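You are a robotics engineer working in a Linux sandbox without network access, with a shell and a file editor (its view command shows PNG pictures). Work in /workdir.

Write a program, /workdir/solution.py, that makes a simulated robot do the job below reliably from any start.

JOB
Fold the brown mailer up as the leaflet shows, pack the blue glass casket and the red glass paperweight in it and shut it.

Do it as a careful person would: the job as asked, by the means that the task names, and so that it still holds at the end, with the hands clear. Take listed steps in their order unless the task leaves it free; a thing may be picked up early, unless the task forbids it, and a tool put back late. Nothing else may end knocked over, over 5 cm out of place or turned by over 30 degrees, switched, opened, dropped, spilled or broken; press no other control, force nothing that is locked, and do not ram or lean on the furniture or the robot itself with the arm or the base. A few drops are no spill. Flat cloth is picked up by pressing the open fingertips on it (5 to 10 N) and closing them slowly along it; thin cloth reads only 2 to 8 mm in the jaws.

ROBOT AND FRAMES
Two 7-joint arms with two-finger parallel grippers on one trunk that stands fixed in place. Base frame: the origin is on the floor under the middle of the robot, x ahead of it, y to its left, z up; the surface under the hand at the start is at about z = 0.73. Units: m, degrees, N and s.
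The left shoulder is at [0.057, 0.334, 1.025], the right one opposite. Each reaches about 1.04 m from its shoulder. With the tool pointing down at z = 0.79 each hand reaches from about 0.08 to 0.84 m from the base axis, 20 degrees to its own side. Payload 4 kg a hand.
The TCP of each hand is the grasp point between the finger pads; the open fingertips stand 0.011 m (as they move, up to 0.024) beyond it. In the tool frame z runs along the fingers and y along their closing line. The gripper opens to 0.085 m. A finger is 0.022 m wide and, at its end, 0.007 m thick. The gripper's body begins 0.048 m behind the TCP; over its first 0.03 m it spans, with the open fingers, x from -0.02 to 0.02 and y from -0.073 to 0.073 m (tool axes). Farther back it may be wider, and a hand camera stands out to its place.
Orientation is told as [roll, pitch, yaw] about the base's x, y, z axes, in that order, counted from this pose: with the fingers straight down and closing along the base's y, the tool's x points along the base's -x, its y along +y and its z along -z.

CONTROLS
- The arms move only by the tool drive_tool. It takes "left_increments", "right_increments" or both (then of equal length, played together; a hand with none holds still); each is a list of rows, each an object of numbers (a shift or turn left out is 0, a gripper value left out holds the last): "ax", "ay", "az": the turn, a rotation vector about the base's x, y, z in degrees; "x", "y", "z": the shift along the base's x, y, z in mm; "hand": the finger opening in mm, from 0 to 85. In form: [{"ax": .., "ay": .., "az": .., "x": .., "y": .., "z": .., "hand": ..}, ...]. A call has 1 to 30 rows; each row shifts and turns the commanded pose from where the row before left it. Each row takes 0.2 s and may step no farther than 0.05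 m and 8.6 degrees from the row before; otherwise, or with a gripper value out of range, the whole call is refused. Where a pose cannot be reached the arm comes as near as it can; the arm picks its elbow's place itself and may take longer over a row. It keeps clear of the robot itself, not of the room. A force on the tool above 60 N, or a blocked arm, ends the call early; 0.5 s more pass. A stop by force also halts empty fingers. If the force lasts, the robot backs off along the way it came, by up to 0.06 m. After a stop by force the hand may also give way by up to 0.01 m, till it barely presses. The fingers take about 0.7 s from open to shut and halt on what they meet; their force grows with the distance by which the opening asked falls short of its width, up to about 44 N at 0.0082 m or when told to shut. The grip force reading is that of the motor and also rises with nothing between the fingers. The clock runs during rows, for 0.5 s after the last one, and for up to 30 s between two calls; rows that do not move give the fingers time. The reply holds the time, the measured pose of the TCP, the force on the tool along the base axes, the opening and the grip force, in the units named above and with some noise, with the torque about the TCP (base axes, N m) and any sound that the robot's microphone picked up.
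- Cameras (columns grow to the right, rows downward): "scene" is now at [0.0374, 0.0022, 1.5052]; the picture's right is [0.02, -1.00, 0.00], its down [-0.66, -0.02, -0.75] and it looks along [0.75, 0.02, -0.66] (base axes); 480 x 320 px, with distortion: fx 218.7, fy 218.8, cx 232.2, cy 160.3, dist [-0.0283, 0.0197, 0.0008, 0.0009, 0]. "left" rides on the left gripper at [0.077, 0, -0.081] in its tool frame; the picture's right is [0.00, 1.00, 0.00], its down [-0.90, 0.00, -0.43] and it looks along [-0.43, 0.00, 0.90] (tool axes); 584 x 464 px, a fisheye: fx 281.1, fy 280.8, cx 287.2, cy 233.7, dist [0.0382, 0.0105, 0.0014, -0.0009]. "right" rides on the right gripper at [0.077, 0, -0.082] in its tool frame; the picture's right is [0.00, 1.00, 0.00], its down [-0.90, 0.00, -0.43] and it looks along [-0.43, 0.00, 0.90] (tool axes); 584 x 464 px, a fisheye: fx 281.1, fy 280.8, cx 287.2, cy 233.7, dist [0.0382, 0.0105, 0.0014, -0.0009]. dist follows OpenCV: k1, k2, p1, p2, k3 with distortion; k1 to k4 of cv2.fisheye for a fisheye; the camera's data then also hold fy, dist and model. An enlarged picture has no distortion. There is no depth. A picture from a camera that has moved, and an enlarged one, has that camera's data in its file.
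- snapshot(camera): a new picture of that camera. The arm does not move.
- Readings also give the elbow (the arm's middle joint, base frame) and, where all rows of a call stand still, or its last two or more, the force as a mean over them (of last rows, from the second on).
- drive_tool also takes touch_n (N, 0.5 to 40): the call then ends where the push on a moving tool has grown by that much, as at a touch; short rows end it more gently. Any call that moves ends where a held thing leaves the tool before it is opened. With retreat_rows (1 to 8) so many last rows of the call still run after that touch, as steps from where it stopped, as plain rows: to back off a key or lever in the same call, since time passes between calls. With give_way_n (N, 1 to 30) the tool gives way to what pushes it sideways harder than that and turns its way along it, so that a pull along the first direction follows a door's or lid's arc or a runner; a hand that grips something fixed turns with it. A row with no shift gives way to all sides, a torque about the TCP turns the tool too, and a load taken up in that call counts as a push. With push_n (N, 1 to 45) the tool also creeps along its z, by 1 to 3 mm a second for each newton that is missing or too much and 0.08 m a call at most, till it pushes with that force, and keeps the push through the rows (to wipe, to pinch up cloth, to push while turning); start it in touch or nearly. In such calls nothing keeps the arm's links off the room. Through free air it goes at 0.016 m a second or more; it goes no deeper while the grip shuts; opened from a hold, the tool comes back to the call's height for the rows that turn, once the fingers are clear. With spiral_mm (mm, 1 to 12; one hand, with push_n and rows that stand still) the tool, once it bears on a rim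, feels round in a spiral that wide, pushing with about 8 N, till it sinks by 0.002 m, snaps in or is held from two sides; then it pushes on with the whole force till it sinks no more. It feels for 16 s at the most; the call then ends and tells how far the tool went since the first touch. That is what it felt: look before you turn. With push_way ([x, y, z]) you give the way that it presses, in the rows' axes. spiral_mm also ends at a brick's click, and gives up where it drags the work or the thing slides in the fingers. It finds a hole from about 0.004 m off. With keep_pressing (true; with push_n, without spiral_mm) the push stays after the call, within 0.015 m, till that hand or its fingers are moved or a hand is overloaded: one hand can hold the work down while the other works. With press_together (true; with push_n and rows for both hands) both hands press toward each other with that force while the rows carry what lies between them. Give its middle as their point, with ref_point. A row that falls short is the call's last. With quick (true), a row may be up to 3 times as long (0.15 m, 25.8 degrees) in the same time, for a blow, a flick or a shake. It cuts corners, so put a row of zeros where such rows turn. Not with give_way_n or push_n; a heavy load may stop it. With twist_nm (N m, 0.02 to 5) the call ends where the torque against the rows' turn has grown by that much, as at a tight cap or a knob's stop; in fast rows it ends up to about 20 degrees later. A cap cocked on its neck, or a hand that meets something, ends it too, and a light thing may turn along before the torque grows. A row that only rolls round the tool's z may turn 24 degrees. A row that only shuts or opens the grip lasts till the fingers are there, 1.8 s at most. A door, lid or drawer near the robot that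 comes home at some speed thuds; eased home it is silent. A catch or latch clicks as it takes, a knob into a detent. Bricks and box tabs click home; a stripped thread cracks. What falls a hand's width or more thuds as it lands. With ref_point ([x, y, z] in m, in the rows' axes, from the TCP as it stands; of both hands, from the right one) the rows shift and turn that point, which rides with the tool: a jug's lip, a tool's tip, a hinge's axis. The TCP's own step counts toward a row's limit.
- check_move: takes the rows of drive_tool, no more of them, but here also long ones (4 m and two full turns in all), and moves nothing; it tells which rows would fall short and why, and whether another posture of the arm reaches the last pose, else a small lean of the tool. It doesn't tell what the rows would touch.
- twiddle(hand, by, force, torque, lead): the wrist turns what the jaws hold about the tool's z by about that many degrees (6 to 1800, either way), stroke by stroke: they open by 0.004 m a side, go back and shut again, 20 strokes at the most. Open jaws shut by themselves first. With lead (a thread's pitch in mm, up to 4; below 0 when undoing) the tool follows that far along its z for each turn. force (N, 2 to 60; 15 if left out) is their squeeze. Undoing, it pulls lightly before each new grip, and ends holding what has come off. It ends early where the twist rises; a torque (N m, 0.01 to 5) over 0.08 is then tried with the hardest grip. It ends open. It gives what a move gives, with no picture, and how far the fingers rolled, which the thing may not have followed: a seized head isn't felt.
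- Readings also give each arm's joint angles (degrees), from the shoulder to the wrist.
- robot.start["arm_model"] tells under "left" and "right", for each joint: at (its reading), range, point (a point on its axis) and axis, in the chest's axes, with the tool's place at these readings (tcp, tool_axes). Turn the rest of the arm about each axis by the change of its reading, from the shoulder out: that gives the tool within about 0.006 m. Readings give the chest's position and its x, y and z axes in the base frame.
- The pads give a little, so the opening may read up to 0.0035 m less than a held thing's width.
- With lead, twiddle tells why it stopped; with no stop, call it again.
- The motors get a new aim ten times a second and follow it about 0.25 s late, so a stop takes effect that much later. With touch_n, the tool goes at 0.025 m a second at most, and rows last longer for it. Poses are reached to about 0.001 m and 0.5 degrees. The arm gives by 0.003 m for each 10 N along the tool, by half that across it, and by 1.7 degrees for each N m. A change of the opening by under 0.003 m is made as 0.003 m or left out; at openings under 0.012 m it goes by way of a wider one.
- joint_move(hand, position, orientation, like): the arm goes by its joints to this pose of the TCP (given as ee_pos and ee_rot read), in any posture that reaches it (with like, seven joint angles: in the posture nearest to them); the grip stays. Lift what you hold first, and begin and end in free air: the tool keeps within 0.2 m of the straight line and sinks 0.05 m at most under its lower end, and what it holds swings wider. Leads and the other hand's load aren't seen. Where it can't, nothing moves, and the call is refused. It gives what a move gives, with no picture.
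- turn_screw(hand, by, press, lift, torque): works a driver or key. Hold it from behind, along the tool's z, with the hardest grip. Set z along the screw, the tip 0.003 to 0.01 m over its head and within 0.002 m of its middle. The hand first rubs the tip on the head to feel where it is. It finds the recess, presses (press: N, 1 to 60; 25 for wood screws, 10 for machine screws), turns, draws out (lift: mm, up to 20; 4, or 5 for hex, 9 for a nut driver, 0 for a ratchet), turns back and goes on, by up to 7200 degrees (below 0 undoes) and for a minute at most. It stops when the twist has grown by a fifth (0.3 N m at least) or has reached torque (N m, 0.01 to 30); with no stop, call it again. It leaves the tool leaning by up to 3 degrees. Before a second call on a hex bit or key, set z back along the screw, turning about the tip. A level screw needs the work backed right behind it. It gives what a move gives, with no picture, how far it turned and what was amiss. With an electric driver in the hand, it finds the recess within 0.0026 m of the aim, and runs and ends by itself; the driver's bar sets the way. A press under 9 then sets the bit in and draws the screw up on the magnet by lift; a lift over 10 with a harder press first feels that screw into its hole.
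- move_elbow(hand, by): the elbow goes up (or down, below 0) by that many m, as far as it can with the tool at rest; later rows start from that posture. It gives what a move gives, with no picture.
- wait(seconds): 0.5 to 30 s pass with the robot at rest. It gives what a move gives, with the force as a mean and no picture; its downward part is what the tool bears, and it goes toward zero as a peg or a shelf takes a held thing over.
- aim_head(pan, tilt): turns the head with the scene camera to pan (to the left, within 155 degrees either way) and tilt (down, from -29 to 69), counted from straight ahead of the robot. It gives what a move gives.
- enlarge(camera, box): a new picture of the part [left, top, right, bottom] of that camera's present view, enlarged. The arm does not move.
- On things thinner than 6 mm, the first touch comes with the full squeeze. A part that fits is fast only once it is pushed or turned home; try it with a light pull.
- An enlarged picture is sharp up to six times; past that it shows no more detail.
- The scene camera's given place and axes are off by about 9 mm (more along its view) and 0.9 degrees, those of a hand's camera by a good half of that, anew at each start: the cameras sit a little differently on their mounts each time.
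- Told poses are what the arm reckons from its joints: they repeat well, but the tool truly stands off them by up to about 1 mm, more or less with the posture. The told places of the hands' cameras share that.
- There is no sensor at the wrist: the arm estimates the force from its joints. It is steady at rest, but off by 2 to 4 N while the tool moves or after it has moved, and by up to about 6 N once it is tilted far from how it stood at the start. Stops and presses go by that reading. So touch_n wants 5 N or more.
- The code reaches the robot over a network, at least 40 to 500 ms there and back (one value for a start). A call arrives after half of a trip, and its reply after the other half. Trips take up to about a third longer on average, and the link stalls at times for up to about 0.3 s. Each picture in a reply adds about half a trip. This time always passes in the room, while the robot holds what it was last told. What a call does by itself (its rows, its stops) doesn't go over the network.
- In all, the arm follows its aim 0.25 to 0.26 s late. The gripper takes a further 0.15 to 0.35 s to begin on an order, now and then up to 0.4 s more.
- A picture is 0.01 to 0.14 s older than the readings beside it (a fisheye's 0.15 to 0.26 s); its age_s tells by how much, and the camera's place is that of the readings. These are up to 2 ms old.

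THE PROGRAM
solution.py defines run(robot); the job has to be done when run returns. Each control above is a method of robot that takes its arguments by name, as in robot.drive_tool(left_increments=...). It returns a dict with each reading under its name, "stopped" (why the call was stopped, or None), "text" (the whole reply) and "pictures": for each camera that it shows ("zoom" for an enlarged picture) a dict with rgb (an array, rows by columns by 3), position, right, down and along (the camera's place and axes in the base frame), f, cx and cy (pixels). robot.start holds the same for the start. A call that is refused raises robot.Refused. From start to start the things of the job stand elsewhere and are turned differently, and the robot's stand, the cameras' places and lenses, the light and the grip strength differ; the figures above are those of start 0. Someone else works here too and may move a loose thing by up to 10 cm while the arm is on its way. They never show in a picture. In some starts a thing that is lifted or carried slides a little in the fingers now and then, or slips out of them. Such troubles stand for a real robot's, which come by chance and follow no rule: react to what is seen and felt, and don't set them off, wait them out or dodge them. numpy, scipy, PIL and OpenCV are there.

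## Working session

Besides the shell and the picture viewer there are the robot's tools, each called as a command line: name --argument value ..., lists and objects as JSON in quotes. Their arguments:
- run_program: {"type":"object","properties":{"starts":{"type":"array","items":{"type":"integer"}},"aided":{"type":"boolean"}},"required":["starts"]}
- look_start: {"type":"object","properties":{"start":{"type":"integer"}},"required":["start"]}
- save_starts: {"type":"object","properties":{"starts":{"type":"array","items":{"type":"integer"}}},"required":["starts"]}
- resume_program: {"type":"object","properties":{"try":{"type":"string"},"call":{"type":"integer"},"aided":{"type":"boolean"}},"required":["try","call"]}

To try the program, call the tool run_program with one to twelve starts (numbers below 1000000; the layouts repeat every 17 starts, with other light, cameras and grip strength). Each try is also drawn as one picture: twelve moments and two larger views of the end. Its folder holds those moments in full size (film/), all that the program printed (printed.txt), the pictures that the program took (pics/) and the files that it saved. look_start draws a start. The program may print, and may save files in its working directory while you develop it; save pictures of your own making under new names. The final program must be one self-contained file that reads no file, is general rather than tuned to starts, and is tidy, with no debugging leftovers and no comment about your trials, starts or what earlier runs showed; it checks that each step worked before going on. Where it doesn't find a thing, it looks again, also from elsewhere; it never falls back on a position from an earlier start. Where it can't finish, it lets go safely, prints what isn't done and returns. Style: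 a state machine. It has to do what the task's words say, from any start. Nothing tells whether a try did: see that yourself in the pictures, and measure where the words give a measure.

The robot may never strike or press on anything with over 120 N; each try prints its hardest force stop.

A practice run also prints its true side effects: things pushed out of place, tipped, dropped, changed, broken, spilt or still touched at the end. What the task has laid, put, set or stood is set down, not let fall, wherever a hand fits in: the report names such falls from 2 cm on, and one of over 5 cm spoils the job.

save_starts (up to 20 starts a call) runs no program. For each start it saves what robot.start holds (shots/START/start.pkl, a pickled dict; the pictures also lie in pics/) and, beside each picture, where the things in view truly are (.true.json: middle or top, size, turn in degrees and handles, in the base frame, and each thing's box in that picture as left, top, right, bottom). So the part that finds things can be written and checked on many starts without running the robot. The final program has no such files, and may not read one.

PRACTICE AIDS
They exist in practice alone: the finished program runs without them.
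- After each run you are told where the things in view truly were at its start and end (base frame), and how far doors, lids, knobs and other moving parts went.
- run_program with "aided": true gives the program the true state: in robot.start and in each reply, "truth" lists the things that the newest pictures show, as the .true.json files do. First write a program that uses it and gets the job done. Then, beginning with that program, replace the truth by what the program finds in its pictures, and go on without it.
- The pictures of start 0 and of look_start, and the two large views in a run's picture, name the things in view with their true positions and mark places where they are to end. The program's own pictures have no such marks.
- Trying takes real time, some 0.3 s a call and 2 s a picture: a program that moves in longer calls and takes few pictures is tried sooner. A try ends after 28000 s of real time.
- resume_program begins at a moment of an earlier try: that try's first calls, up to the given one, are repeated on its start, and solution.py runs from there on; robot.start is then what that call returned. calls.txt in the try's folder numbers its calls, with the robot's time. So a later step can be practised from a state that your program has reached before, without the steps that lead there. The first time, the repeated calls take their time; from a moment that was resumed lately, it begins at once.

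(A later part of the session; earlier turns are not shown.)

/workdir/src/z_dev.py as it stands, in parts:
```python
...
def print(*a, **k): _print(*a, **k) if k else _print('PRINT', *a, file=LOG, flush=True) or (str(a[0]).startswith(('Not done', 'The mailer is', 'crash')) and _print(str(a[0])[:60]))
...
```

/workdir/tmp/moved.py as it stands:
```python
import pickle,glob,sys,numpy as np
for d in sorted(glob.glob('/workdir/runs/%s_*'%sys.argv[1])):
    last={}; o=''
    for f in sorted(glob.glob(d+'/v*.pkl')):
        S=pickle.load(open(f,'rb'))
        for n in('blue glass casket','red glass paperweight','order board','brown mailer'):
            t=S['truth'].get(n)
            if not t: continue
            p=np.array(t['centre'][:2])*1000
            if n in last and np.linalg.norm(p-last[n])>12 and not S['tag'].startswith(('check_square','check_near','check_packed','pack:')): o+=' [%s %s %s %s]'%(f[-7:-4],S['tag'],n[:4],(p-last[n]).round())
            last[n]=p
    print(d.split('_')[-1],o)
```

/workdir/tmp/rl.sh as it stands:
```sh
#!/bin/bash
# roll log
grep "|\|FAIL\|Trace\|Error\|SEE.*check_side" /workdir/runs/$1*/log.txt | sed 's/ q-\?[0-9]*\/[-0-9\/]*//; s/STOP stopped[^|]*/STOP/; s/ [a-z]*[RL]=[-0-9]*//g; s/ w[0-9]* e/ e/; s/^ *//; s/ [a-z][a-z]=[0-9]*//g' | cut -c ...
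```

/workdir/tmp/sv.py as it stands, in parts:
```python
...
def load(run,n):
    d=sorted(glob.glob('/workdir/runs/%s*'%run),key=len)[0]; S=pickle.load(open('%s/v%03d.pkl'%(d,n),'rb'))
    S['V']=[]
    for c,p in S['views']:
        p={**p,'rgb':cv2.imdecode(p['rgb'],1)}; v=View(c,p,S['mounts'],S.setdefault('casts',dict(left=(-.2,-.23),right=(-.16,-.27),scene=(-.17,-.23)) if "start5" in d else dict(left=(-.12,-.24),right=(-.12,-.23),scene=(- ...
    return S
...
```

```bash
cd /workdir && awk '/STATE lift the right side/,/FAIL roll/' runs/056_start17/log.txt | cut -c1-150 | grep -v "^  hold\|unhold" | head -70
```

```text
STATE lift the right side call 340 try 1
SEE 34 hold:1086 at [487.3 224.6 -87.5] moved [ 0.4 -0.8 -0.1] err [-0.7  0.6  0.5] n=377 q=0.97 
  pry:1133 674 r[250 0 132] F[0 1 1] w0 e1 q33/164/-70/66 
  pry:1133 675 ELBOW r[250 0 132] F[0 0 1] w0 e0 q27/169/-69/63 
SEE 35 pry:1133 at [486.8 224.2 -87.5] moved [-0.5 -0.4 -0. ] err [-1.2  0.2  0.5] n=289 q=0.86 
  pry:1134 678 r[250 1 1] F[-1 1 2] w0 e1 q37/152/-57/73 
  pry:1135 681 r[229 0 42] F[11 -1 4] w0 e8 q39/155/-64/69 iR=22 tR=14
  pry:1137 683 r[249 0 0] F[1 1 1] w0 e1 q31/146/-48/83 iR=6 tR=-0
  pry:1138 685 r[217 1 38] F[4 -1 2] w0 e2 q33/148/-55/77 iR=36 tR=14
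  lift_side:1414 691 r[40 3 94] F[2 0 3] w0 e0 q25/136/-43/78 ba=85 beR=90 feR=90 iR=45 oR=90 tR=24
  lift_side:1415 695 
  lift_side:1417 698 r[198 1 131] F[-1 1 -1] w0 e1 q30/145/-52/83 beR=84 feR=86 iR=23 oR=49 tR=11
SEE 36 check_side_up:1421 at [487.7 223.9 -87. ] moved [ 0.9 -0.3  0.4] err [-1.3 -0.1  1. ] n=240 q=0.84 oR=48/49 tR=14/11
STATE crease the right side call 362 try 1
  crease_top:1427 704 r[162 -2 74] F[0 -1 2] w0 e1 q-31/98/-32/167 
  crease_top:1427 705 ELBOW r[162 -2 74] F[0 0 1] w0 e1 q-15/91/-45/169 
SEE 37 crease_top:1427 at [487.7 224.  -87. ] moved [0. 0. 0.] err [-1.3 -0.   1. ] n=208 q=0.85 
  crease_top:1428 710 r[89 0 76] F[1 -1 2] w0 e1 q-17/87/-35/162 beR=90 feR=90 oR=90
  crease_top:1431 716 r[82 3 71] F[2 -5 23] w0 e19 q40/154/-67/56 beR=106 fr=85 feR=114 iR=15 oR=92 tR=83
  crease_top:1433 720 
  crease_top:1435 722 r[120 0 147] F[0 1 -2] w0 e1 q41/155/-70/60 beR=84 feR=86 iR=23 oR=52 tR=48
SEE 38 check_crease:1440 at [487.7 224.2 -87.1] moved [-0.   0.2 -0.1] err [-1.3  0.2  0.9] n=317 q=0.81 oR=52/52 tR=44/48
STATE roll the right side in call 376 try 1
  roll_in:1447 734 r[175 1 118] F[0 0 0] w64 e12 q50/91/-38/-66 | 52.0 47.5 23.0 tab u92.3 z119.5 g0 w64.0
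  roll_in:1447 736 r[184 1 113] F[0 0 2] w64 e2 q45/76/-38/-125 | 52.0 47.5 23.0 tab u92.3 z119.5 g0 w64.0
  roll_in:1447 738 ELBOW r[183 1 113] F[0 0 1] w64 e2 q24/75/-25/-119 
SEE 39 roll_in:1447 at [488.3 224.8 -86.9] moved [0.6 0.6 0.3] err [-0.7  0.8  1.1] n=386 q=0.76 
  roll_in:1450 745 r[65 2 62] F[1 0 2] w64 e0 q18/71/-17/-128 ba=83 beR=89 feR=89 iR=28 oR=89 tR=61 | 88.6 61.2 28.3 tab u15.7 z75.1 g1 w64.4
  roll_in:1454 748 r[72 3 41] F[1 1 1] w40 e2 q49/107/-32/-174 iR=48 oR=90 tR=84 | 90.2 84.4 48.5 tab u31.4 z23.3 g2 w39.6 STOP stopped in row 9 (righ
  roll_in:1454 749 r[72 3 41] F[3 1 2] w40 e2 q51/107/-33/-175 | 90.3 85.0 47.8 tab u31.3 z23.2 g2 w40.0
  roll_in:1454 753 r[77 2 36] F[6 0 3] w27 e3 q79/94/-58/-175 iR=64 tR=89 | 90.4 88.9 63.7 tab u50.0 z8.5 g6 w27.2 right SHORT: row 4 (row 4: joint 7 
  roll_in:1454 754 r[77 2 36] F[6 0 3] w27 e3 q79/93/-57/-175 | 90.4 88.7 64.1 tab u50.2 z8.5 g4 w27.2
  roll_in:1454 756 r[81 2 36] F[10 -2 4] w20 e7 q79/94/-57/-175 iR=74 | 90.4 89.0 74.3 tab u61.9 z3.8 g23 w20.4 right SHORT: row 1 (row 1: joint 7 at 
  roll_in:1454 758 r[81 2 36] F[8 0 1] w20 e7 q82/91/-60/-175 | 90.3 88.8 74.5 tab u61.9 z3.9 g15 w20.4 right SHORT: row 3 (row 3: joint 7 at its end 
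  roll_in:1454 759 r[81 2 36] F[8 0 1] w20 e7 q82/91/-60/-175 | 90.3 88.7 74.7 tab u62.0 z3.9 g15 w20.4
  roll_in:1457 760 r[82 2 36] F[8 0 0] w19 e10 q84/90/-62/-174 iR=76 | 89.2 88.6 76.5 tab u64.0 z3.8 g23 w19.2
  roll_in:1457 762 r[82 2 37] F[8 2 -5] w18 e13 q83/91/-61/-175 iR=88 tR=79 | 90.3 79.3 88.2 tab u66.9 z3.8 g20 w17.6
  roll_in:1457 764 r[83 1 38] F[8 3 -8] w15 e16 q85/91/-63/-175 iR=97 tR=75 | 89.3 74.7 97.2 tab u72.2 z3.6 g25 w14.8
  roll_in:1462 766 r[83 2 38] F[15 -7 25] w14 e6 q84/92/-62/-175 | 89.4 74.4 97.6 tab u72.3 z3.6 g25 w14.4
  roll_in:1462 768 r[83 3 35] F[16 -6 30] w15 e9 q83/92/-61/-175 | 89.4 74.3 97.7 tab u72.3 z3.6 g25 w15.2
  roll_in:1462 769 r[82 4 27] F[13 -4 32] w16 e10 q83/91/-61/-175 | 89.3 74.4 97.7 tab u72.5 z3.6 g25 w16.0
  roll_in:1464 771 r[82 4 27] F[7 3 5] w17 e7 q83/90/-61/-175 iR=100 tR=73 | 90.0 72.7 99.5 tab u72.6 z3.6 g6 w16.8
  roll_in:1465 775 r[77 -9 51] F[1 0 0] w26 e50 q86/91/-64/-175 iR=76 tR=66 | 89.6 66.5 76.5 tab u41.0 z17.8 g2 w26.0 right SHORT: row 6 (row 6: joint
  roll_in:1465 776 r[77 -13 63] F[1 3 1] w26 e38 q86/93/-63/-175 iR=66 tR=59 | 90.2 59.1 65.7 tab u26.2 z33.6 g2 w25.6 right SHORT: row 1 (row 1: join
FAIL roll the right side in roll_in Setback('a pose is out of reach')
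```

```bash
cd /workdir && for s in 21 22 25 27 28 29 33; do echo == $s; grep "roll_in:1450\|roll_in:1457" runs/056_start$s/log.txt | head -5| cut -c1-150; done
```

```text
== 21
  roll_in:1450 699 r[66 1 62] F[2 0 3] w65 e1 q1/160/2/140 ba=83 beR=88 feR=89 iR=34 oR=84 tR=60 | 84.4 60.3 34.0 tab u21.0 z74.6 g0 w64.8
  roll_in:1457 708 r[86 2 45] F[3 1 -1] w10 e1 q43/155/-45/135 iR=110 tR=70 | 90.0 69.9 110.1 tab u82.0 z3.3 g10 w9.6
  roll_in:1450 822 l[-66 2 63] F[-2 0 -2] w65 e1 q-28/-63/19/84 beL=89 feL=89 iL=31 oL=85 tL=61 | 85.4 61.4 31.3 tab u19.7 z75.2 g1 w64.8
  roll_in:1457 832 l[-86 3 43] F[-2 2 -9] w9 e3 q-45/-72/-25/83 iL=112 tL=68 | 90.1 68.4 111.6 tab u82.1 z3.5 g17 w9.2
== 22
  roll_in:1450 666 r[65 1 63] F[0 2 2] w64 e1 q22/51/-15/-116 ba=82 beR=88 feR=89 iR=33 oR=85 tR=60 | 84.8 60.2 32.6 tab u20.5 z75.9 g1 w64.4
  roll_in:1457 674 r[86 2 41] F[-3 3 -7] w9 e5 q-15/47/44/-95 iR=114 tR=66 | 90.1 65.6 114.3 tab u82.1 z3.8 g16 w9.2
  roll_in:1450 792 l[-66 2 63] F[-4 2 4] w65 e1 q-48/-63/1/80 beL=89 feL=89 iL=28 oL=86 tL=63 | 85.7 63.2 28.4 tab u19.2 z76.0 g1 w64.7
  roll_in:1457 802 l[-86 3 45] F[0 7 -3] w11 e2 q-49/-73/-32/75 iL=108 oL=90 tL=70 | 89.8 69.5 108.2 tab u79.3 z3.4 g16 w10.6
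== 25
  roll_in:1450 745 r[66 1 62] F[5 -1 0] w64 e1 q18/71/-17/-126 beR=89 feR=89 iR=29 oR=85 tR=64 | 84.8 63.9 29.2 tab u20.3 z75.2 g1 w64.0
  roll_in:1457 758 r[79 2 36] F[7 0 -3] w19 e10 q82/92/-61/-175 iR=76 | 89.1 89.1 75.9 tab u63.9 z3.8 g40 w19.2
  roll_in:1457 760 r[81 2 38] F[10 -2 -5] w14 e12 q84/92/-63/-175 iR=98 tR=74 | 89.3 74.1 98.2 tab u72.7 z3.6 g32 w14.4
  roll_in:1457 762 r[82 2 38] F[9 -1 -10] w14 e16 q85/92/-64/-176 iR=100 | 89.4 73.0 100.0 tab u73.6 z3.6 g31 w13.6
  roll_in:1450 834 r[66 4 66] F[4 1 5] w67 e3 q13/68/-14/-121 beR=90 feR=90 iR=48 oR=90 tR=60 | 90.4 60.5 47.5 tab u17.0 z51.1 g1 w66.9
== 27
  roll_in:1450 683 r[65 2 62] F[2 -1 -1] w64 e0 q7/38/-11/-94 ba=82 beR=89 fr=84 feR=89 iR=34 oR=87 tR=58 | 87.0 58.0 33.5 tab u17.9 z75.0 g1 w63.8
  roll_in:1457 693 r[86 2 44] F[0 2 -5] w9 e2 q-5/37/38/-86 iR=110 tR=70 | 90.0 69.7 110.3 tab u82.0 z3.3 g15 w9.1
  roll_in:1450 811 l[-66 2 62] F[-2 0 1] w64 e1 q-61/-70/-14/85 beL=89 feL=89 oL=86 tL=61 | 86.1 60.9 31.4 tab u18.8 z74.9 g0 w64.2
  roll_in:1457 820 l[-86 2 43] F[0 -1 -9] w9 e2 q-59/-76/-44/73 iL=110 tL=70 | 90.3 69.9 110.1 tab u82.0 z3.3 g12 w9.1
== 28
  roll_in:1450 889 r[66 2 62] F[3 -1 3] w64 e1 q23/52/-19/-114 ba=83 beR=88 fr=85 feR=88 iR=34 oR=84 tR=61 | 83.6 60.6 34.3 tab u22.0 z74.8 g1 w64.4
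  roll_in:1457 898 r[86 1 43] F[0 -3 -8] w10 e3 q-14/47/41/-94 iR=110 tR=70 | 89.9 69.9 110.1 tab u82.0 z3.3 g9 w9.5
  roll_in:1450 1022 l[-66 2 62] F[-3 0 3] w64 e1 q-29/-114/16/125 beL=90 feL=90 oL=90 | 90.3 58.6 30.2 tab u13.7 z74.0 g2 w64.1
  roll_in:1457 1034 l[-88 1 41] F[-5 1 -5] w10 e5 q18/-152/11/141 iL=109 tL=69 | 90.4 68.7 109.3 tab u79.7 z3.4 g11 w10.4
  roll_in:1450 1125 l[-67 3 64] F[-2 2 6] w69 e2 q-26/-116/19/127 beL=90 feL=90 iL=40 oL=90 tL=75 | 90.4 74.7 40.5 tab u19.6 z41.6 g1 w69.1
== 29
  roll_in:1450 804 r[65 2 62] F[2 0 0] w64 e0 q12/45/-12/-103 ba=84 beR=89 feR=89 iR=30 oR=85 tR=64 | 84.9 63.6 29.9 tab u20.2 z74.6 g1 w64.5
  roll_in:1457 812 r[85 2 41] F[2 -2 -11] w9 e4 q-11/43/41/-90 iR=111 oR=90 tR=70 | 90.0 69.5 110.6 tab u82.1 z3.3 g16 w9.2
  roll_in:1450 928 l[-67 2 62] F[-2 2 1] w64 e2 q-18/-102/24/114 beL=89 feL=89 iL=32 oL=85 tL=62 | 84.9 62.5 31.8 tab u20.2 z73.8 g0 w63.6
  roll_in:1457 936 l[-87 2 44] F[-1 0 -7] w10 e3 q18/-149/11/141 iL=110 oL=90 tL=70 | 90.2 70.2 109.8 tab u82.0 z3.2 g12 w9.7
== 33
  roll_in:1450 790 r[65 1 62] F[1 1 2] w65 e1 q15/63/-15/-119 ba=83 beR=89 feR=89 iR=26 oR=86 tR=67 | 86.1 67.0 26.5 tab u18.5 z72.9 g1 w64.7
  roll_in:1457 799 r[85 1 44] F[-1 -1 -3] w11 e2 q-27/56/48/-93 iR=109 tR=69 | 90.3 68.8 108.9 tab u79.3 z3.4 g12 w11.2
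  roll_in:1450 919 l[-66 2 62] F[-1 1 -2] w63 e1 q-49/-63/-1/76 beL=89 feL=89 iL=30 oL=85 tL=63 | 85.4 63.2 30.4 tab u19.5 z74.0 g1 w62.9
  roll_in:1457 927 l[-85 2 44] F[2 -1 -5] w12 e1 q-47/-78/-31/77 iL=105 oL=90 tL=70 | 89.6 70.3 105.2 tab u76.6 z3.6 g14 w11.7
  roll_in:1457 929 l[-86 2 46] F[-1 0 -11] w9 e4 q-47/-79/-31/78 iL=110 | 90.0 70.0 110.1 tab u82.1 z3.3 g9 w9.1
```

```bash
cd /workdir && cat > tmp/q.py <<'E'
import re,sys,glob,collections
rows=collections.OrderedDict()
runs=[d for a in sys.argv[1:] for d in sorted(glob.glob('runs/%s*'%a))]
for d in runs:
    st=None; first=True
    for l in open(d+'/log.txt'):
        m=re.match(r'STATE (.*) call \d+ try (\d+)',l)
        if m: st=m[1]; first=m[2]=='1'; continue
        for s,q in re.findall(r' ([lr])\[[^\]]*\] F\[[^\]]*\] w\d+ e\d+ q([-\d/]+)',l):
            q=[int(x) for x in q.split('/')]
            rows.setdefault((st,s),collections.OrderedDict()).setdefault(d[-2:],[]).append(q)
for (st,s),v in rows.items():
    o=[]
    for k,q in v.items():
        q7=max((x[3] for x in q),key=abs); q6=min(x[2] for x in q)
        o.append('%4d%s'%(q7,'-' if q6<0 else ' '))
    q5=max(abs(x[1]) for q in v.values() for x in q); q3=max(abs(x[0]) for q in v.values() for x in q)
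    print('%-22s %s q3<%3d q5<%3d'%(st[:22],s,q3,q5),''.join(o))
E
python3 tmp/q.py 056; python3 - <<'E'
import pickle
s=pickle.load(open('/workdir/shots/0/start.pkl','rb'))
print(s['arm_model']['right']['range'])
E
```

```text
find the mailer        l q3< 57 q5< 31  -88  -86  -86  -89  -91  -85  -93  -90  -91  -85  -89  -90 
find the mailer        r q3< 41 q5< 41  -81  -81  -83  -86  -85  -82  -87  -89  -87  -81  -81  -82 
lay the blank square   l q3< 43 q5< 36  -56   24  -34   25   25  -31   24   25   25  -35   24   73 
lay the blank square   r q3< 20 q5< 18   45   54  -47   38   47  -43   37   34   34   47   48   62 
measure the blank      l q3< 54 q5< 28  -91  -90  -89  -90  -89  -91  -90 
measure the blank      r q3< 42 q5< 39  -85  -83  -85  -84  -82  -85  -85 
lift a wing            r q3< 16 q5< 20 -102 -105 -107 -110 -108 -100 -104 -104 -105 -104 -105 -101 
lift a wing            l q3< 40 q5< 16 -102 -100  -98  -98 -102 -104 -104 -105 -104 -101 -100 -104 
raise the back wall    r q3< 46 q5< 57  -98 -104 -107 -108  -97  -94 -101  -99  -96  -95 
raise the back wall    l q3< 64 q5< 52  130  159  162  159  158  168  139  137  133  162 
raise the front wall   r q3< 22 q5< 34  -22  -47  -37  -32  -22  -14  -24  -21  -40  -27 
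raise the front wall   l q3< 33 q5< 18  -34   40   48   41   31   38   37   40   33   33 
set the back wall      r q3< 14 q5< 60  -87  -97  -91  -87  -82  -86  -86  -89 
set the back wall      l q3< 35 q5< 42  140  131  144  138  147  141  154  142 
flatten the wing       r q3<  8 q5< 59  -73  -85  -75  -73  -65  -70  -69  -76 
flatten the wing       l q3< 43 q5< 74  175  171  170  175  175  172  175  171 
set the front wall     r q3< 25 q5< 60 -102 -113 -111 -101 -100 -105 -104 -105 
set the front wall     l q3< 36 q5< 13   40   48   46   38  -42   41   45   40 
fold the left ears     r q3< 24 q5< 54 -124 -134 -129 -123 -122 -125 -124 -126 
fold the left ears     l q3< 61 q5< 74   89   77   89   86   90   95   95   86 
fold the right ears    l q3< 31 q5< 65  -67  -63  -64  -70  -72  -70  -65  -72 
fold the right ears    r q3< 87 q5<147  110 -117  117  109 -148- 123  116 -145-
square the walls       l q3< 26 q5< 61  -75  -63  -68  -77  -71  -69  -72  -71 
square the walls       r q3< 70 q5<165 -161--161--153--164--156--154--155--158-
lift the right side    l q3< 17 q5< 63  -74  -68  -67  -76  -69  -68  -70  -71 
lift the right side    r q3< 39 q5<174   83-  74-  78-  85-  83-  80-  79-  82-
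crease the right side  l q3<  8 q5< 63  -58  -55  -49  -60  -48  -44  -50  -52 
crease the right side  r q3< 70 q5<167  169- 156- 174- 167- 174- 174- 176- 172-
roll the right side in l q3< 37 q5< 63  -92  -64  -62  -90  -64  -62  -65  -65 
roll the right side in r q3<117 q5<168 -175- 143--126--176--123--122--121--125-
lift the left side     r q3<  9 q5< 28 -143 -138 -134 -137 -136 -136 
lift the left side     l q3< 36 q5< 38  -66  -72  -76  -75  -89  -75 
crease the left side   r q3<  8 q5< 28 -136 -130 -125 -127 -127 -126 
crease the left side   l q3< 38 q5< 47  -73  -78  -83  -82  -85  -83 
roll the left side in  r q3<  8 q5< 28 -137 -132 -127 -133 -129 -128 
roll the left side in  l q3< 83 q5<164  144- 133- 124- 165- 169- 136-
draw the box near      r q3< 51 q5< 59  100  110  102  111  112 
draw the box near      l q3< 41 q5< 21  -45  -58  -59  -56  -55 
pack the casket        r q3< 55 q5< 55  154  163  161  171  160 
pack the casket        l q3< 40 q5< 16  -44  -48  -48  -45  -46 
pack the paperweight   r q3< 44 q5< 51  122  129  162  124  128 
pack the paperweight   l q3< 41 q5< 16  -46  -48  -49  -45  -46 
fold the tuck          r q3< 20 q5<155   89   96   95   97   96 
fold the tuck          l q3< 32 q5< 67  131- 124  125  131  124 
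fold the right wing    l q3< 45 q5<108  127  129  126  129  124 
fold the right wing    r q3< 50 q5<127  -94   92   89   88  -88 
fold the left wing     r q3< 38 q5< 50  101  101  105  103  108 
fold the left wing     l q3< 40 q5< 94   90   99  101  101   98 
shut the lid           r q3< 46 q5< 49  100  110  105  111  108 
shut the lid           l q3< 35 q5< 27 -135 -156 -126 -154 -140 
[[-175.0, 175.0], [-126.0, 126.0], [-175.0, 175.0], [2.0, 145.0], [-175.0, 175.0], [-117.0, 117.0], [-175.0, 175.0]]
```

```bash
cd /workdir && tmp/rl.sh 056_start28 | grep -v "r\[" | head -50; python3 tmp/moved.py 056
```

```text
FAIL lay the blank square check_square Setback('the blank does not yet lie square')
FAIL lay the blank square check_square Setback('the blank does not yet lie square')
FAIL lay the blank square check_square Setback('the blank does not yet lie square')
FAIL lay the blank square check_square Setback('the blank does not yet lie square')
FAIL lay the blank square check_square Setback('the blank does not yet lie square')
FAIL lay the blank square check_square Setback('the blank does not yet lie square')
SEE 46 check_side_up:1421 at [447.8 207.8 -89.4] moved [-0.2 -0.6 -0. ] err [-0.2 -2.2 -0.4] n=356 q=0.82/30/49/1
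SEE 50 check_side_home:1488 at [445.8 205.  -89.5] moved [-2.1 -2.1 -0.2] err [-1.2 -2.  -0.5] n=468 q=0.98/90
SEE 53 check_side_up:1421 at [447.7 202.7 -89.1] moved [ 0.2 -3.2 -0. ] err [-0.3 -2.3 -0.1] n=197 q=0.89/30/49/1
roll_in:1447 1016 l[-184 2 113] F[1 -1 2] e1 | 51.3 57.3 29.9 tab u77.4 z106.3 g0 w63.5
roll_in:1450 1022 l[-66 2 62] F[-3 0 3] e1 | 90.3 58.6 30.2 tab u13.7 z74.0 g2 w64.1
roll_in:1454 1024 l[-71 2 48] F[-1 -2 4] e7 | 90.3 79.5 37.6 tab u20.5 z39.2 g2 w46.4 STOP
roll_in:1454 1026 l[-74 3 42] F[-2 0 1] e4 | 90.0 88.7 42.5 tab u30.1 z24.5 g3 w40.0 STOP
roll_in:1454 1027 l[-73 3 42] F[-6 0 6] e4 | 90.4 87.9 42.1 tab u29.0 z25.3 g4 w40.3
roll_in:1454 1029 l[-80 3 36] F[-9 -1 8] e4 | 90.4 99.4 56.1 tab u53.3 z5.8 g5 w24.8
roll_in:1454 1032 l[-84 1 38] F[-2 1 -5] e5 | 89.1 91.1 73.0 tab u62.9 z3.9 g12 w19.6
roll_in:1457 1034 l[-88 1 41] F[-5 1 -5] e5 | 90.4 68.7 109.3 tab u79.7 z3.4 g11 w10.4
roll_in:1462 1036 l[-88 2 37] F[-7 -5 17] e6 | 90.4 68.8 109.4 tab u79.9 z3.4 g11 w10.4
roll_in:1462 1038 l[-87 3 32] F[-8 -3 17] e7 | 90.4 68.8 109.4 tab u79.9 z3.4 g11 w10.4
roll_in:1462 1040 l[-88 4 24] F[-8 -3 18] e7 | 90.3 68.7 109.8 tab u80.3 z3.4 g11 w10.4
roll_in:1464 1042 l[-85 2 32] F[-3 -1 -2] e1 | 90.2 71.5 101.4 tab u73.5 z3.6 g2 w14.8
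roll_in:1465 1045 l[-85 -24 98] F[0 -1 1] e0 | 51.7 54.6 60.8 tab u61.8 z76.6 g0 w25.6
seat_tabs:1476 1047 l[-82 4 101] F[-1 -1 1] e1 | 51.7 54.6 60.8 tab u61.8 z76.6 g19 w0.0
seat_tabs:1478 1048 l[-83 4 84] F[0 0 0] e0 | 51.7 54.6 60.8 tab u61.8 z76.6 g19 w0.0
seat_tabs:1480 1050 l[-82 5 75] F[0 0 4] e18 | 52.3 49.3 69.3 tab u60.9 z72.7 g19 w0.0 STOP
seat_tabs:1481 1052 l[-83 3 102] F[0 0 0] e1 | 52.3 49.5 64.7 tab u61.9 z77.9 g19 w0.0
seat_tabs:1478 1053 l[-82 4 84] F[0 0 1] e1 | 51.7 49.5 64.7 tab u62.7 z78.1 g19 w0.0
seat_tabs:1480 1056 l[-83 5 75] F[0 -2 5] e23 | 51.8 48.4 70.3 tab u61.6 z72.8 g19 w0.0 STOP
seat_tabs:1481 1057 l[-83 4 101] F[-1 0 0] e1 | 51.8 49.4 64.7 tab u62.6 z78.2 g20 w0.0
roll_in:1468 1059 l[-173 14 191] F[1 0 0] e1 | 51.7 49.4 64.7 tab u62.7 z78.2 g20 w0.0
SEE 57 check_side_home:1488 at [445.4 203.2 -88.3] moved [-2.3  1.3  0.6] err [-1.6 -1.8 -0.3] n=376 q=0.87/65/52/49
FAIL roll the left side in check_side_home Setback('the side wall sprang open')
roll_in:1447 1116 l[-185 2 113] F[0 -1 1] e1 | 51.5 49.4 64.6 tab u63.0 z78.4 g0 w64.4
roll_in:1450 1125 l[-67 3 64] F[-2 2 6] e2 | 90.4 74.7 40.5 tab u19.6 z41.6 g1 w69.1
roll_in:1454 1128 l[-75 5 45] F[-8 4 7] e6 | 90.4 73.9 58.1 tab u30.8 z25.1 g4 w57.6
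roll_in:1454 1130 l[-79 2 40] F[-4 5 8] e3 | 90.4 79.3 65.5 tab u42.1 z14.4 g3 w57.6
roll_in:1454 1132 l[-85 0 45] F[-5 0 6] e3 | 90.4 87.7 69.8 tab u55.4 z6.3 g5 w45.2
roll_in:1457 1134 l[-87 -1 47] F[-3 -3 4] e3 | 90.4 89.3 73.8 tab u61.7 z3.9 g6 w40.9
roll_in:1457 1136 l[-87 -2 51] F[-2 -4 3] e4 | 90.4 86.1 78.2 tab u63.1 z3.8 g6 w37.3
roll_in:1457 1138 l[-84 0 55] F[-1 -3 5] e2 | 90.1 88.8 73.1 tab u60.3 z4.5 g9 w30.1
roll_in:1462 1140 l[-81 5 38] F[5 2 13] e7 | 89.2 97.3 64.6 tab u60.4 z3.9 g0 w39.6
roll_in:1462 1142 l[-80 6 36] F[7 2 22] e11 | 89.1 96.3 61.8 tab u56.2 z5.7 g1 w43.2
roll_in:1462 1144 l[-75 6 36] F[13 0 33] e18 | 88.7 95.1 51.4 tab u44.1 z12.8 g2 w55.3
roll_in:1464 1151 l[-85 -1 38] F[-1 -1 6] e1 | 89.3 84.9 72.6 tab u55.5 z7.2 g2 w53.3
roll_in:1465 1158 l[-84 -15 75] F[2 -1 3] e25 | 61.9 59.4 56.0 tab u48.4 z70.4 g0 w28.1 STOP
roll_in:1465 1159 l[-85 -24 99] F[0 0 0] e0 | 51.8 58.4 53.5 tab u62.3 z80.5 g0 w25.9
seat_tabs:1476 1161 l[-83 4 102] F[-1 -1 1] e0 | 51.8 58.4 53.5 tab u62.3 z80.5 g19 w0.0
seat_tabs:1478 1162 l[-83 4 84] F[-1 0 1] e0 | 51.8 58.4 53.5 tab u62.3 z80.5 g19 w0.0
seat_tabs:1480 1165 l[-82 4 75] F[-1 -1 7] e18 | 52.0 54.8 63.5 tab u60.7 z73.0 g19 w0.0 STOP
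seat_tabs:1481 1166 l[-84 4 101] F[0 0 1] e1 | 52.0 54.8 53.5 tab u63.7 z84.6 g19 w0.0
start17 
start18  [014 check_wing_up:1260 brow [ -1. -12.]]
start20 
start21 
start22 
start25 
start27 
start28 
start29 
start30 
start32 
start33 
```

```bash
cd /workdir && for s in 18 30 27; do echo == $s; awk '/STATE lift a wing/{n++} n==1' runs/056_start$s/log.txt | cut -c1-150 | head -24; done
```

```text
== 18
STATE lift a wing call 68 try 1
  hold:1086 138 r[24 188 133] F[3 -1 -1] w0 e1 q3/-12/59/-65 
SEE 4 hold:1086 at [538.5 210.7 -87.2] moved [ 0.   0.4 -0. ] err [ 1.5 -0.3 -0.2] n=293 q=0.86 
  hold:1087 141 r[25 188 9] F[2 -1 0] w0 e0 q1/-13/42/-62 
  hold:1090 143 r[21 193 3] F[8 -8 26] w0 e9 q0/-14/40/-60 
  hold:1091 145 r[21 193 4] F[2 -2 2] w0 e2 q0/-14/36/-60 STOP stopped in row 6 (right hand): the arm was blocked (hand on something outside); the com
  pry:1133 150 l[-156 190 133] F[-2 -1 -1] w0 e1 q1/8/79/-94 stops so far: 1
SEE 5 pry:1133 at [542.8 214.7 -87. ] moved [4.3 4.  0.2] err [ 0.8  0.7 -1. ] n=324 q=0.87 
  pry:1134 153 l[-156 191 1] F[0 -1 1] w0 e1 q1/9/65/-97 stops so far: 1
  pry:1135 156 l[-128 191 35] F[-2 0 -1] w0 e1 q1/8/69/-98 stops so far: 1
  pry:1137 158 l[-155 191 0] F[0 1 0] w0 e1 q-3/3/65/-90 stops so far: 1
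  pry:1138 160 l[-125 191 31] F[-2 -1 -4] w0 e1 q-3/3/68/-92 stops so far: 1
  lift_wing:1253 161 l[-114 191 40] F[-2 1 0] w0 e1 q-2/2/69/-93 stops so far: 1
  lift_wing:1254 166 stops so far: 1
  lift_wing:1255 169 l[-239 191 129] F[0 -2 -1] w0 e1 q-4/3/82/-82 stops so far: 1
  unhold:1096 170 r[22 195 36] F[1 -1 -1] w0 e2 q1/-14/41/-61 stops so far: 1
  unhold:1097 172 r[61 161 122] F[2 -2 0] w0 e0 q0/-14/39/-59 stops so far: 1
  unhold:1098 174 r[240 -50 159] F[0 0 -1] w0 e1 q14/-20/58/-102 stops so far: 1
  check_wing_up:1260 176 l[-238 191 216] F[-2 0 0] w0 e1 q-3/3/97/-82 stops so far: 1
  check_wing_up:1260 180 l[-19 -71 213] F[1 1 1] w0 e2 q-29/15/51/-32 stops so far: 1
  check_wing_up:1260 180 ELBOW l[-20 -71 213] F[1 1 1] w0 e2 q-29/15/51/-32 stops so far: 1
  check_wing_up:1260 185 l[-299 -70 215] F[1 0 -1] w0 e1 q-23/3/51/19 stops so far: 1
SEE 6 check_wing_up:1260 at [542.1 204.6 -87.3] moved [ -0.7 -10.2  -0.3] err [ 1.1 -0.4 -0.3] n=435 q=1.00 wL=2/0
SEE 7 check_wing_up:1260 at [542.1 204.6 -87.3] moved [0. 0. 0.] err [ 1.1 -0.4 -0.3] n=435 q=1.00 wL=2/0
== 30
STATE lift a wing call 67 try 1
  hold:1086 142 r[25 188 132] F[-1 0 0] w0 e1 q2/-13/62/-62 
SEE 4 hold:1086 at [540.  210.7 -84.2] moved [1.  0.1 0.1] err [ 0.  -0.3 -0.2] n=329 q=0.97 
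  hold:1087 146 r[25 188 10] F[0 0 -2] w0 e1 q0/-14/46/-58 
  hold:1090 148 r[21 193 3] F[6 -10 25] w0 e9 q0/-15/44/-57 
  hold:1091 151 r[21 193 5] F[0 -2 2] w0 e2 q0/-15/40/-56 STOP stopped in row 6 (right hand): the arm was blocked (hand on something outside); the com
  pry:1133 155 l[-157 190 133] F[0 -1 0] w0 e1 q2/8/79/-97 stops so far: 1
SEE 5 pry:1133 at [545.  215.1 -84.2] moved [ 5.   4.5 -0. ] err [-1.   1.1 -0.2] n=348 q=0.99 
  pry:1134 159 l[-156 190 1] F[1 -1 -1] w0 e1 q1/9/65/-99 stops so far: 1
  pry:1135 162 l[-129 190 35] F[1 -1 -1] w0 e1 q1/8/69/-100 stops so far: 1
  pry:1137 164 l[-154 190 0] F[0 0 -1] w0 e0 q-3/3/63/-92 stops so far: 1
  pry:1138 166 l[-125 191 32] F[1 0 -2] w0 e2 q-3/2/66/-94 stops so far: 1
  lift_wing:1253 167 l[-114 191 40] F[0 -1 -1] w0 e1 q-2/2/68/-95 stops so far: 1
  lift_wing:1254 172 stops so far: 1
  lift_wing:1255 175 l[-239 191 130] F[1 0 -1] w0 e1 q-4/3/80/-84 stops so far: 1
  unhold:1096 177 r[23 195 37] F[0 1 -2] w0 e2 q0/-14/45/-58 stops so far: 1
  unhold:1097 178 r[61 162 122] F[0 0 -2] w0 e1 q0/-15/42/-55 stops so far: 1
  unhold:1098 181 r[241 -49 161] F[-1 2 0] w0 e2 q13/-20/60/-98 stops so far: 1
  check_wing_up:1260 182 l[-238 191 215] F[0 -1 -1] w0 e0 q-3/2/94/-84 stops so far: 1
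  check_wing_up:1260 187 l[-20 -71 216] F[0 1 0] w0 e1 q-27/15/52/-35 stops so far: 1
  check_wing_up:1260 188 ELBOW l[-20 -71 215] F[0 0 -1] w0 e1 q-27/15/52/-35 stops so far: 1
  check_wing_up:1260 192 l[-300 -70 215] F[0 1 -1] w0 e0 q-20/2/49/17 stops so far: 1
SEE 6 check_wing_up:1260 at [544.1 207.  -84.3] moved [-0.9 -8.1 -0.1] err [-1.9  0.  -0.3] n=433 q=0.98 wL=5/0
FAIL lift a wing check_wing_up Setback("the lid's wing stayed down")
== 27
STATE lift a wing call 44 try 1
  hold:1086 92 r[25 188 134] F[1 -1 0] w0 e1 q1/-11/42/-65 
SEE 4 hold:1086 at [455.6 208.6 -86.1] moved [0.3 0.1 0.1] err [ 0.6 -0.4 -0.1] n=433 q=0.96 
  hold:1087 96 r[25 188 9] F[0 1 1] w0 e1 q0/-13/28/-62 
  hold:1090 98 r[21 192 3] F[7 -6 25] w0 e9 q-1/-13/26/-61 
  hold:1091 100 r[21 192 3] F[4 -2 26] w0 e0 q-2/-13/24/-60 
  pry:1133 104 l[-155 191 131] F[-1 -1 -1] w0 e1 q-1/12/66/-100 
SEE 5 pry:1133 at [458.7 211.9 -86.1] moved [3.1 3.3 0. ] err [ 0.7 -0.1 -0.1] n=448 q=0.99 
  pry:1134 107 l[-156 190 1] F[-1 1 2] w0 e0 q0/12/51/-102 
  pry:1135 110 l[-136 190 36] F[-10 -1 2] w0 e8 q0/12/56/-104 wL=36
  pry:1137 112 l[-154 190 0] F[1 0 0] w0 e0 q-6/7/49/-93 wL=13
  pry:1138 114 l[-129 190 31] F[-4 -1 -1] w0 e4 q-6/6/53/-96 wL=48
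  lift_wing:1253 116 l[-115 190 40] F[-4 -1 -1] w0 e1 q-6/6/54/-97 wL=65
  lift_wing:1254 120 
  lift_wing:1255 124 l[-239 190 129] F[1 0 -1] w0 e1 q-7/5/66/-84 wL=35
  unhold:1096 125 r[28 185 9] F[1 0 -1] w0 e28 q0/-13/28/-62 
  unhold:1097 127 r[64 155 97] F[0 -2 0] w0 e0 q0/-13/30/-61 
  unhold:1098 130 r[240 -51 161] F[-1 -1 0] w0 e1 q14/-19/51/-104 
  check_wing_up:1260 131 l[-238 191 216] F[0 -1 -2] w0 e1 q-6/4/79/-83 
  check_wing_up:1260 136 l[-21 -69 215] F[0 0 -1] w0 e1 q-38/11/49/-34 
  check_wing_up:1260 137 ELBOW l[-21 -69 215] F[0 0 -1] w0 e1 q-38/11/49/-34 
  check_wing_up:1260 141 l[-299 -71 215] F[2 0 -1] w0 e1 q-11/-5/48/33 
SEE 6 check_wing_up:1260 at [455.4 210.  -86.3] moved [-3.2 -1.9 -0.3] err [-0.6 -0.  -0.3] n=557 q=1.00 wL=37/35
STATE raise the back wall call 72 try 1
```

```bash
cd /workdir && for s in 17 18 20 21 22 25 27 28 29 30 32 33; do echo == $s $(grep -h "STATE measure" runs/056_start$s/log.txt | head -1 | cut -d' ' -f9-); awk '/STATE raise the front/{n++} n==1' runs/056_start$s/log.txt | grep "hold:\|pry:\|SEE.*check_front" | grep -v "unhold\|ELBOW\|SEE.*hold\|SEE.*pry" | sed 's/ q[-0-9\/]* / /; s/ w0//' | cut -c1-110 | sed -n '3,4p;7p;9,10p'; done
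```

```text
== 17 goal [470 220 -87] edge 375.0
  hold:1090 291 r[15 18 3] F[9 -7 30] e8 
  hold:1091 293 r[17 16 3] F[-3 5 29] e3 ba=44
  pry:1135 302 l[-44 -116 41] F[-3 -12 5] e7 fr=34
  pry:1138 306 l[-43 -117 37] F[0 -7 1] e5 fr=35
SEE 14 check_front_up:1301 at [482.8 224.9 -86.7] moved [ 5.1  0.  -2.2] err [-0.2  1.9  0.3] n=475 q=0.93 fr=
== 18 goal [530 210 -87] edge 480.0
== 20 goal [470 260 -87] edge 375.0
  hold:1090 258 r[14 19 3] F[8 -7 29] e9 ba=44
  hold:1091 260 r[15 18 3] F[-4 8 28] e2 
  pry:1135 267 l[-43 -132 0] F[-1 1 0] e46 STOP stopped in row 7 (right hand): the force on the tool passed it
== 21 goal [470 270 -87] edge 325.0
  hold:1090 210 r[15 18 3] F[11 -7 30] e7 
  hold:1091 212 r[16 17 4] F[-2 7 28] e2 ba=45
  pry:1135 221 l[-41 -108 41] F[-2 0 0] e1 
  pry:1138 226 l[-41 -112 38] F[-1 1 2] e1 
SEE 12 check_front_up:1301 at [466.3 272.5 -87.6] moved [ 4.9 -0.8 -2.2] err [-0.7 -0.5 -0.6] n=555 q=0.90 fr=
== 22 goal [460 210 -87] edge 280.0
  hold:1090 214 r[16 18 3] F[8 -6 30] e8 ba=43
  hold:1091 215 r[16 18 3] F[-1 6 29] e1 
  pry:1135 225 l[-44 -118 40] F[-2 -11 1] e9 fr=34
  pry:1138 230 l[-42 -116 37] F[0 -3 -2] e4 fr=39
SEE 12 check_front_up:1301 at [459.5 211.5 -91.7] moved [ 4.2 -1.7 -2.6] err [ 0.5 -1.5 -0.7] n=490 q=0.93 fr=
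== 25 goal [480 210 -87] edge 420.0
  hold:1090 274 r[16 19 3] F[9 -8 31] e8 ba=45
  hold:1091 275 r[17 17 3] F[-1 4 30] e3 
  pry:1135 285 l[-44 -117 41] F[-2 -14 2] e8 fr=35
  pry:1138 289 l[-42 -115 37] F[3 -7 -1] e3 fr=39
SEE 12 check_front_up:1301 at [495.1 213.2 -86.9] moved [ 4.4 -1.3 -2.8] err [ 0.1 -0.8  0.1] n=457 q=0.92 fr=
== 27 goal [460 210 -87] edge 325.0
  hold:1090 220 r[16 18 3] F[8 -8 31] e8 
  hold:1091 222 r[17 16 4] F[-1 5 30] e2 
  pry:1135 232 l[-44 -118 41] F[-3 -12 1] e9 ba=43 fr=35
  pry:1138 237 l[-42 -116 37] F[0 -6 -2] e4 fr=39
SEE 12 check_front_up:1301 at [460.2 211.9 -88.7] moved [ 3.7 -0.7 -2.4] err [-0.8 -0.1  0.3] n=537 q=0.93 fr=
== 28 goal [450 210 -87] edge 275.0
  hold:1090 399 r[17 18 3] F[11 -8 30] e7 
  hold:1091 401 r[18 17 4] F[-2 5 30] e3 
  pry:1135 411 l[-44 -117 41] F[-3 -11 3] e8 ba=44 fr=34
  pry:1138 416 l[-42 -117 38] F[2 -8 0] e5 fr=36
SEE 24 check_front_up:1301 at [445.5 208.4 -88.4] moved [ 4.5 -0.6 -2.9] err [ 0.5 -1.6 -0.4] n=494 q=0.92 fr=
== 29 goal [450 220 -87] edge 275.0
  hold:1090 362 r[16 18 4] F[10 -7 30] e7 
  hold:1091 364 r[16 17 4] F[-3 6 28] e1 
  pry:1135 373 l[-44 -117 41] F[0 -10 2] e8 ba=44 fr=35
  pry:1138 378 l[-42 -116 38] F[3 -6 -1] e4 fr=37
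SEE 24 check_front_up:1301 at [448.1 223.7 -87.6] moved [ 3.4 -1.4 -2.1] err [-0.9 -0.3  0.4] n=525 q=0.97 fr=
== 30 goal [530 210 -87] edge 475.0
== 32 goal [480 210 -87] edge 380.0
  hold:1090 289 r[16 17 4] F[8 -6 29] e7 
  hold:1091 291 r[17 17 4] F[-2 7 30] e2 
  pry:1135 302 l[-41 -109 41] F[0 0 -1] e1 ba=43
  pry:1138 307 l[-41 -113 38] F[-2 -1 -1] e1 
SEE 12 check_front_up:1301 at [493.2 212.2 -91. ] moved [ 4.3 -1.  -2.7] err [ 0.2  0.2 -0. ] n=506 q=0.95 fr=
== 33 goal [480 210 -87] edge 425.0
  hold:1090 298 r[16 17 5] F[9 -8 30] e6 
  hold:1091 299 r[17 17 5] F[-3 6 30] e1 
  pry:1135 308 l[-42 -108 41] F[1 0 0] e1 ba=43
  pry:1138 312 l[-43 -111 38] F[1 2 0] e1 
SEE 16 check_front_up:1301 at [478.7 210.1 -86.9] moved [ 4.4 -1.2 -2.7] err [0.7 0.1 0.1] n=468 q=0.94 fr=0/1
```

```bash
cd /workdir && grep -n "blocked" runs/056_start18/calls.txt runs/056_start18/printed.txt | cut -c1-600 | head -5; sed -n '70,76p' runs/056_start18/calls.txt | cut -c1-400; ls runs/056_start18 | head -30; grep -l "was blocked" runs/05[3-6]*/log.txt
```

```text
70 138.7 s wait
71 138.8 s snapshot
72 139.0 s enlarge
73 140.8 s drive_tool
74 143.0 s drive_tool
75 145.3 s drive_tool
76 150.0 s drive_tool
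calls.txt
film
film.png
log.txt
pics
printed.txt
solution.py
state_000.pkl
state_029.pkl
state_042.pkl
state_068.pkl
state_101.pkl
state_134.pkl
state_167.pkl
state_200.pkl
state_213.pkl
v001.pkl
v002.pkl
v003.pkl
v004.pkl
v005.pkl
v006.pkl
v007.pkl
v008.pkl
v009.pkl
v010.pkl
v011.pkl
v012.pkl
v013.pkl
v014.pkl
runs/056_start18/log.txt
runs/056_start30/log.txt
```

```bash
cd /workdir && for s in 20 21 32; do echo == $s; awk '/STATE raise the front/{n++} n>=1&&n<=2' runs/056_start$s/log.txt | grep "hold:109\|pry:113[458]\|SEE\|FAIL" | grep -v "unhold\|ELBOW" | sed 's/ q[-0-9\/]* / /; s/ w0//' | cut -c1-140 | head -22; done
```

```text
== 20
SEE 10 hold:1086 at [480.6 265.3 -84.9] moved [ 0.3 -0.2 -0. ] err [-0.4  1.3  0.1] n=404 q=0.99 
  hold:1090 258 r[14 19 3] F[8 -7 29] e9 ba=44
  hold:1091 260 r[15 18 3] F[-4 8 28] e2 
SEE 11 pry:1133 at [482.2 268.7 -84.9] moved [ 1.5  3.5 -0. ] err [-1.8  0.7  0.1] n=190 q=0.98 
  pry:1134 265 l[-42 -145 1] F[0 1 0] e0 
  pry:1135 267 l[-43 -132 0] F[-1 1 0] e46 STOP stopped in row 7 (right hand): the force on the tool passed its limit at 60 N (the reading s
FAIL raise the front wall raise_front Setback('stopped in row 7 (right hand): the force on the tool passed its limit at 60 N (the readings a
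SEE 12 check_front_up:1301 at [488.6 268.4 -87.4] moved [ 6.4 -0.3 -2.4] err [-0.4  1.4  0.6] n=593 q=0.95 fr=-0/0
FAIL raise the front wall check_front_up Setback('the front wall stayed down')
SEE 13 hold:1086 at [488.4 268.1 -87.5] moved [-0.1 -0.3 -0.1] err [-0.6  1.1  0.5] n=372 q=0.93 
  hold:1090 303 r[15 19 3] F[7 -7 30] e8 stops so far: 1, the hardest at 60 N
  hold:1091 305 r[15 19 3] F[-2 6 29] e1 stops so far: 1, the hardest at 60 N
SEE 14 pry:1133 at [489.8 271.6 -87.4] moved [1.4 3.5 0.1] err [-1.2  1.6  0.6] n=187 q=0.98 
  pry:1134 312 l[-41 -146 1] F[-1 1 0] e1 stops so far: 1, the hardest at 60 N
  pry:1135 313 l[-44 -128 1] F[-1 1 0] e44 STOP stopped in row 7 (right hand): the force on the tool passed its limit at 60 N (the reading s
FAIL raise the front wall raise_front Setback('stopped in row 7 (right hand): the force on the tool passed its limit at 60 N (the readings a
SEE 15 check_front_up:1301 at [498.  270.6 -90.6] moved [ 8.2 -1.  -3.1] err [-1.   1.6  0.4] n=601 q=0.94 fr=0/0
FAIL raise the front wall check_front_up Setback('the front wall stayed down')
== 21
SEE 10 hold:1086 at [461.6 272.6 -85.5] moved [0.5 0.6 0. ] err [-0.4 -0.4 -0.5] n=450 q=0.98 
  hold:1090 210 r[15 18 3] F[11 -7 30] e7 
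  hold:1091 212 r[16 17 4] F[-2 7 28] e2 ba=45
SEE 11 pry:1133 at [461.4 273.2 -85.4] moved [-0.3  0.6  0.1] err [-1.6 -0.8 -0.4] n=273 q=0.99 
  pry:1134 218 l[-42 -146 0] F[-2 1 1] e1 
  pry:1135 221 l[-41 -108 41] F[-2 0 0] e1 
  pry:1138 226 l[-41 -112 38] F[-1 1 2] e1 
SEE 12 check_front_up:1301 at [466.3 272.5 -87.6] moved [ 4.9 -0.8 -2.2] err [-0.7 -0.5 -0.6] n=555 q=0.90 fr=3/1
FAIL raise the front wall check_front_up Setback('the front wall stayed down')
SEE 13 hold:1086 at [467.3 272.8 -87.7] moved [ 1.   0.3 -0. ] err [ 0.3 -0.2 -0.7] n=422 q=0.93 
  hold:1090 265 r[15 19 4] F[10 -7 29] e7 
  hold:1091 267 r[17 17 4] F[-1 6 30] e3 
SEE 14 pry:1133 at [466.9 273.4 -87.5] moved [-0.4  0.7  0.2] err [-1.1 -0.6 -0.5] n=273 q=0.99 
  pry:1134 274 l[-41 -147 1] F[-1 0 3] e2 
  pry:1135 278 l[-43 -116 41] F[-3 -11 4] e9 ba=43 fr=35 li=0
  pry:1138 282 l[-42 -117 38] F[0 -9 0] e5 fr=34
SEE 15 check_front_up:1301 at [471.3 272.6 -90.1] moved [ 4.4 -0.8 -2.6] err [-0.7 -0.4 -0.1] n=470 q=0.87 fr=42/44
SEE 16 hold:1086 at [473.4 273.1 -90.2] moved [ 2.1  0.5 -0.1] err [ 1.4  0.1 -0.2] n=334 q=0.89 
  hold:1090 314 r[165 1 6] F[7 -3 26] w69 e5 
  hold:1091 316 r[164 1 7] F[-1 -1 25] w68 e1 
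SEE 17 set_back:1310 at [472.2 273.  -90.1] moved [-1.1 -0.   0. ] err [ 0.2 -1.  -0.1] n=297 q=0.85 
SEE 18 check_back_set:1319 at [470.  272.9 -89.5] moved [-2.2 -0.1  0.7] err [ 0.  -0.1 -0.5] n=296 q=0.96 ba=86/86 wL=33/34
== 32
SEE 10 hold:1086 at [488.4 212.9 -88.4] moved [ 0.3  0.6 -0. ] err [ 0.4  0.9 -0.4] n=363 q=0.95 wL=15/32
  hold:1090 289 r[16 17 4] F[8 -6 29] e7 
  hold:1091 291 r[17 17 4] F[-2 7 30] e2 
SEE 11 pry:1133 at [488.9 213.3 -88.3] moved [0.5 0.4 0.1] err [-0.1 -0.7 -0.3] n=185 q=0.99 wL=15/32
  pry:1134 298 l[-42 -146 1] F[-1 1 1] e0 
  pry:1135 302 l[-41 -109 41] F[0 0 -1] e1 ba=43
  pry:1138 307 l[-41 -113 38] F[-2 -1 -1] e1 
SEE 12 check_front_up:1301 at [493.2 212.2 -91. ] moved [ 4.3 -1.  -2.7] err [ 0.2  0.2 -0. ] n=506 q=0.95 fr=1/0 wL=15/32
FAIL raise the front wall check_front_up Setback('the front wall stayed down')
SEE 13 hold:1086 at [493.5 212.6 -91.2] moved [ 0.3  0.4 -0.2] err [ 0.5  0.6 -0.2] n=356 q=0.95 wL=15/32
  hold:1090 352 r[15 18 4] F[9 -6 31] e7 
  hold:1091 354 r[16 17 4] F[-2 7 31] e2 
SEE 14 pry:1133 at [493.6 212.9 -91.2] moved [0.1 0.2 0. ] err [-0.4 -1.1 -0.2] n=178 q=0.99 wL=15/32
  pry:1134 362 l[-42 -146 1] F[-1 0 0] e1 
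  pry:1135 365 l[-44 -115 40] F[-3 -11 3] e8 fr=35
  pry:1138 370 l[-42 -112 38] F[0 -1 -2] e0 fr=14
SEE 15 check_front_up:1301 at [499.3 211.5 -94.3] moved [ 5.7 -1.4 -3.1] err [ 0.3 -0.5 -0.3] n=515 q=0.91 fr=15/14 wL=15/32
FAIL raise the front wall check_front_up Setback('the front wall stayed down')
```

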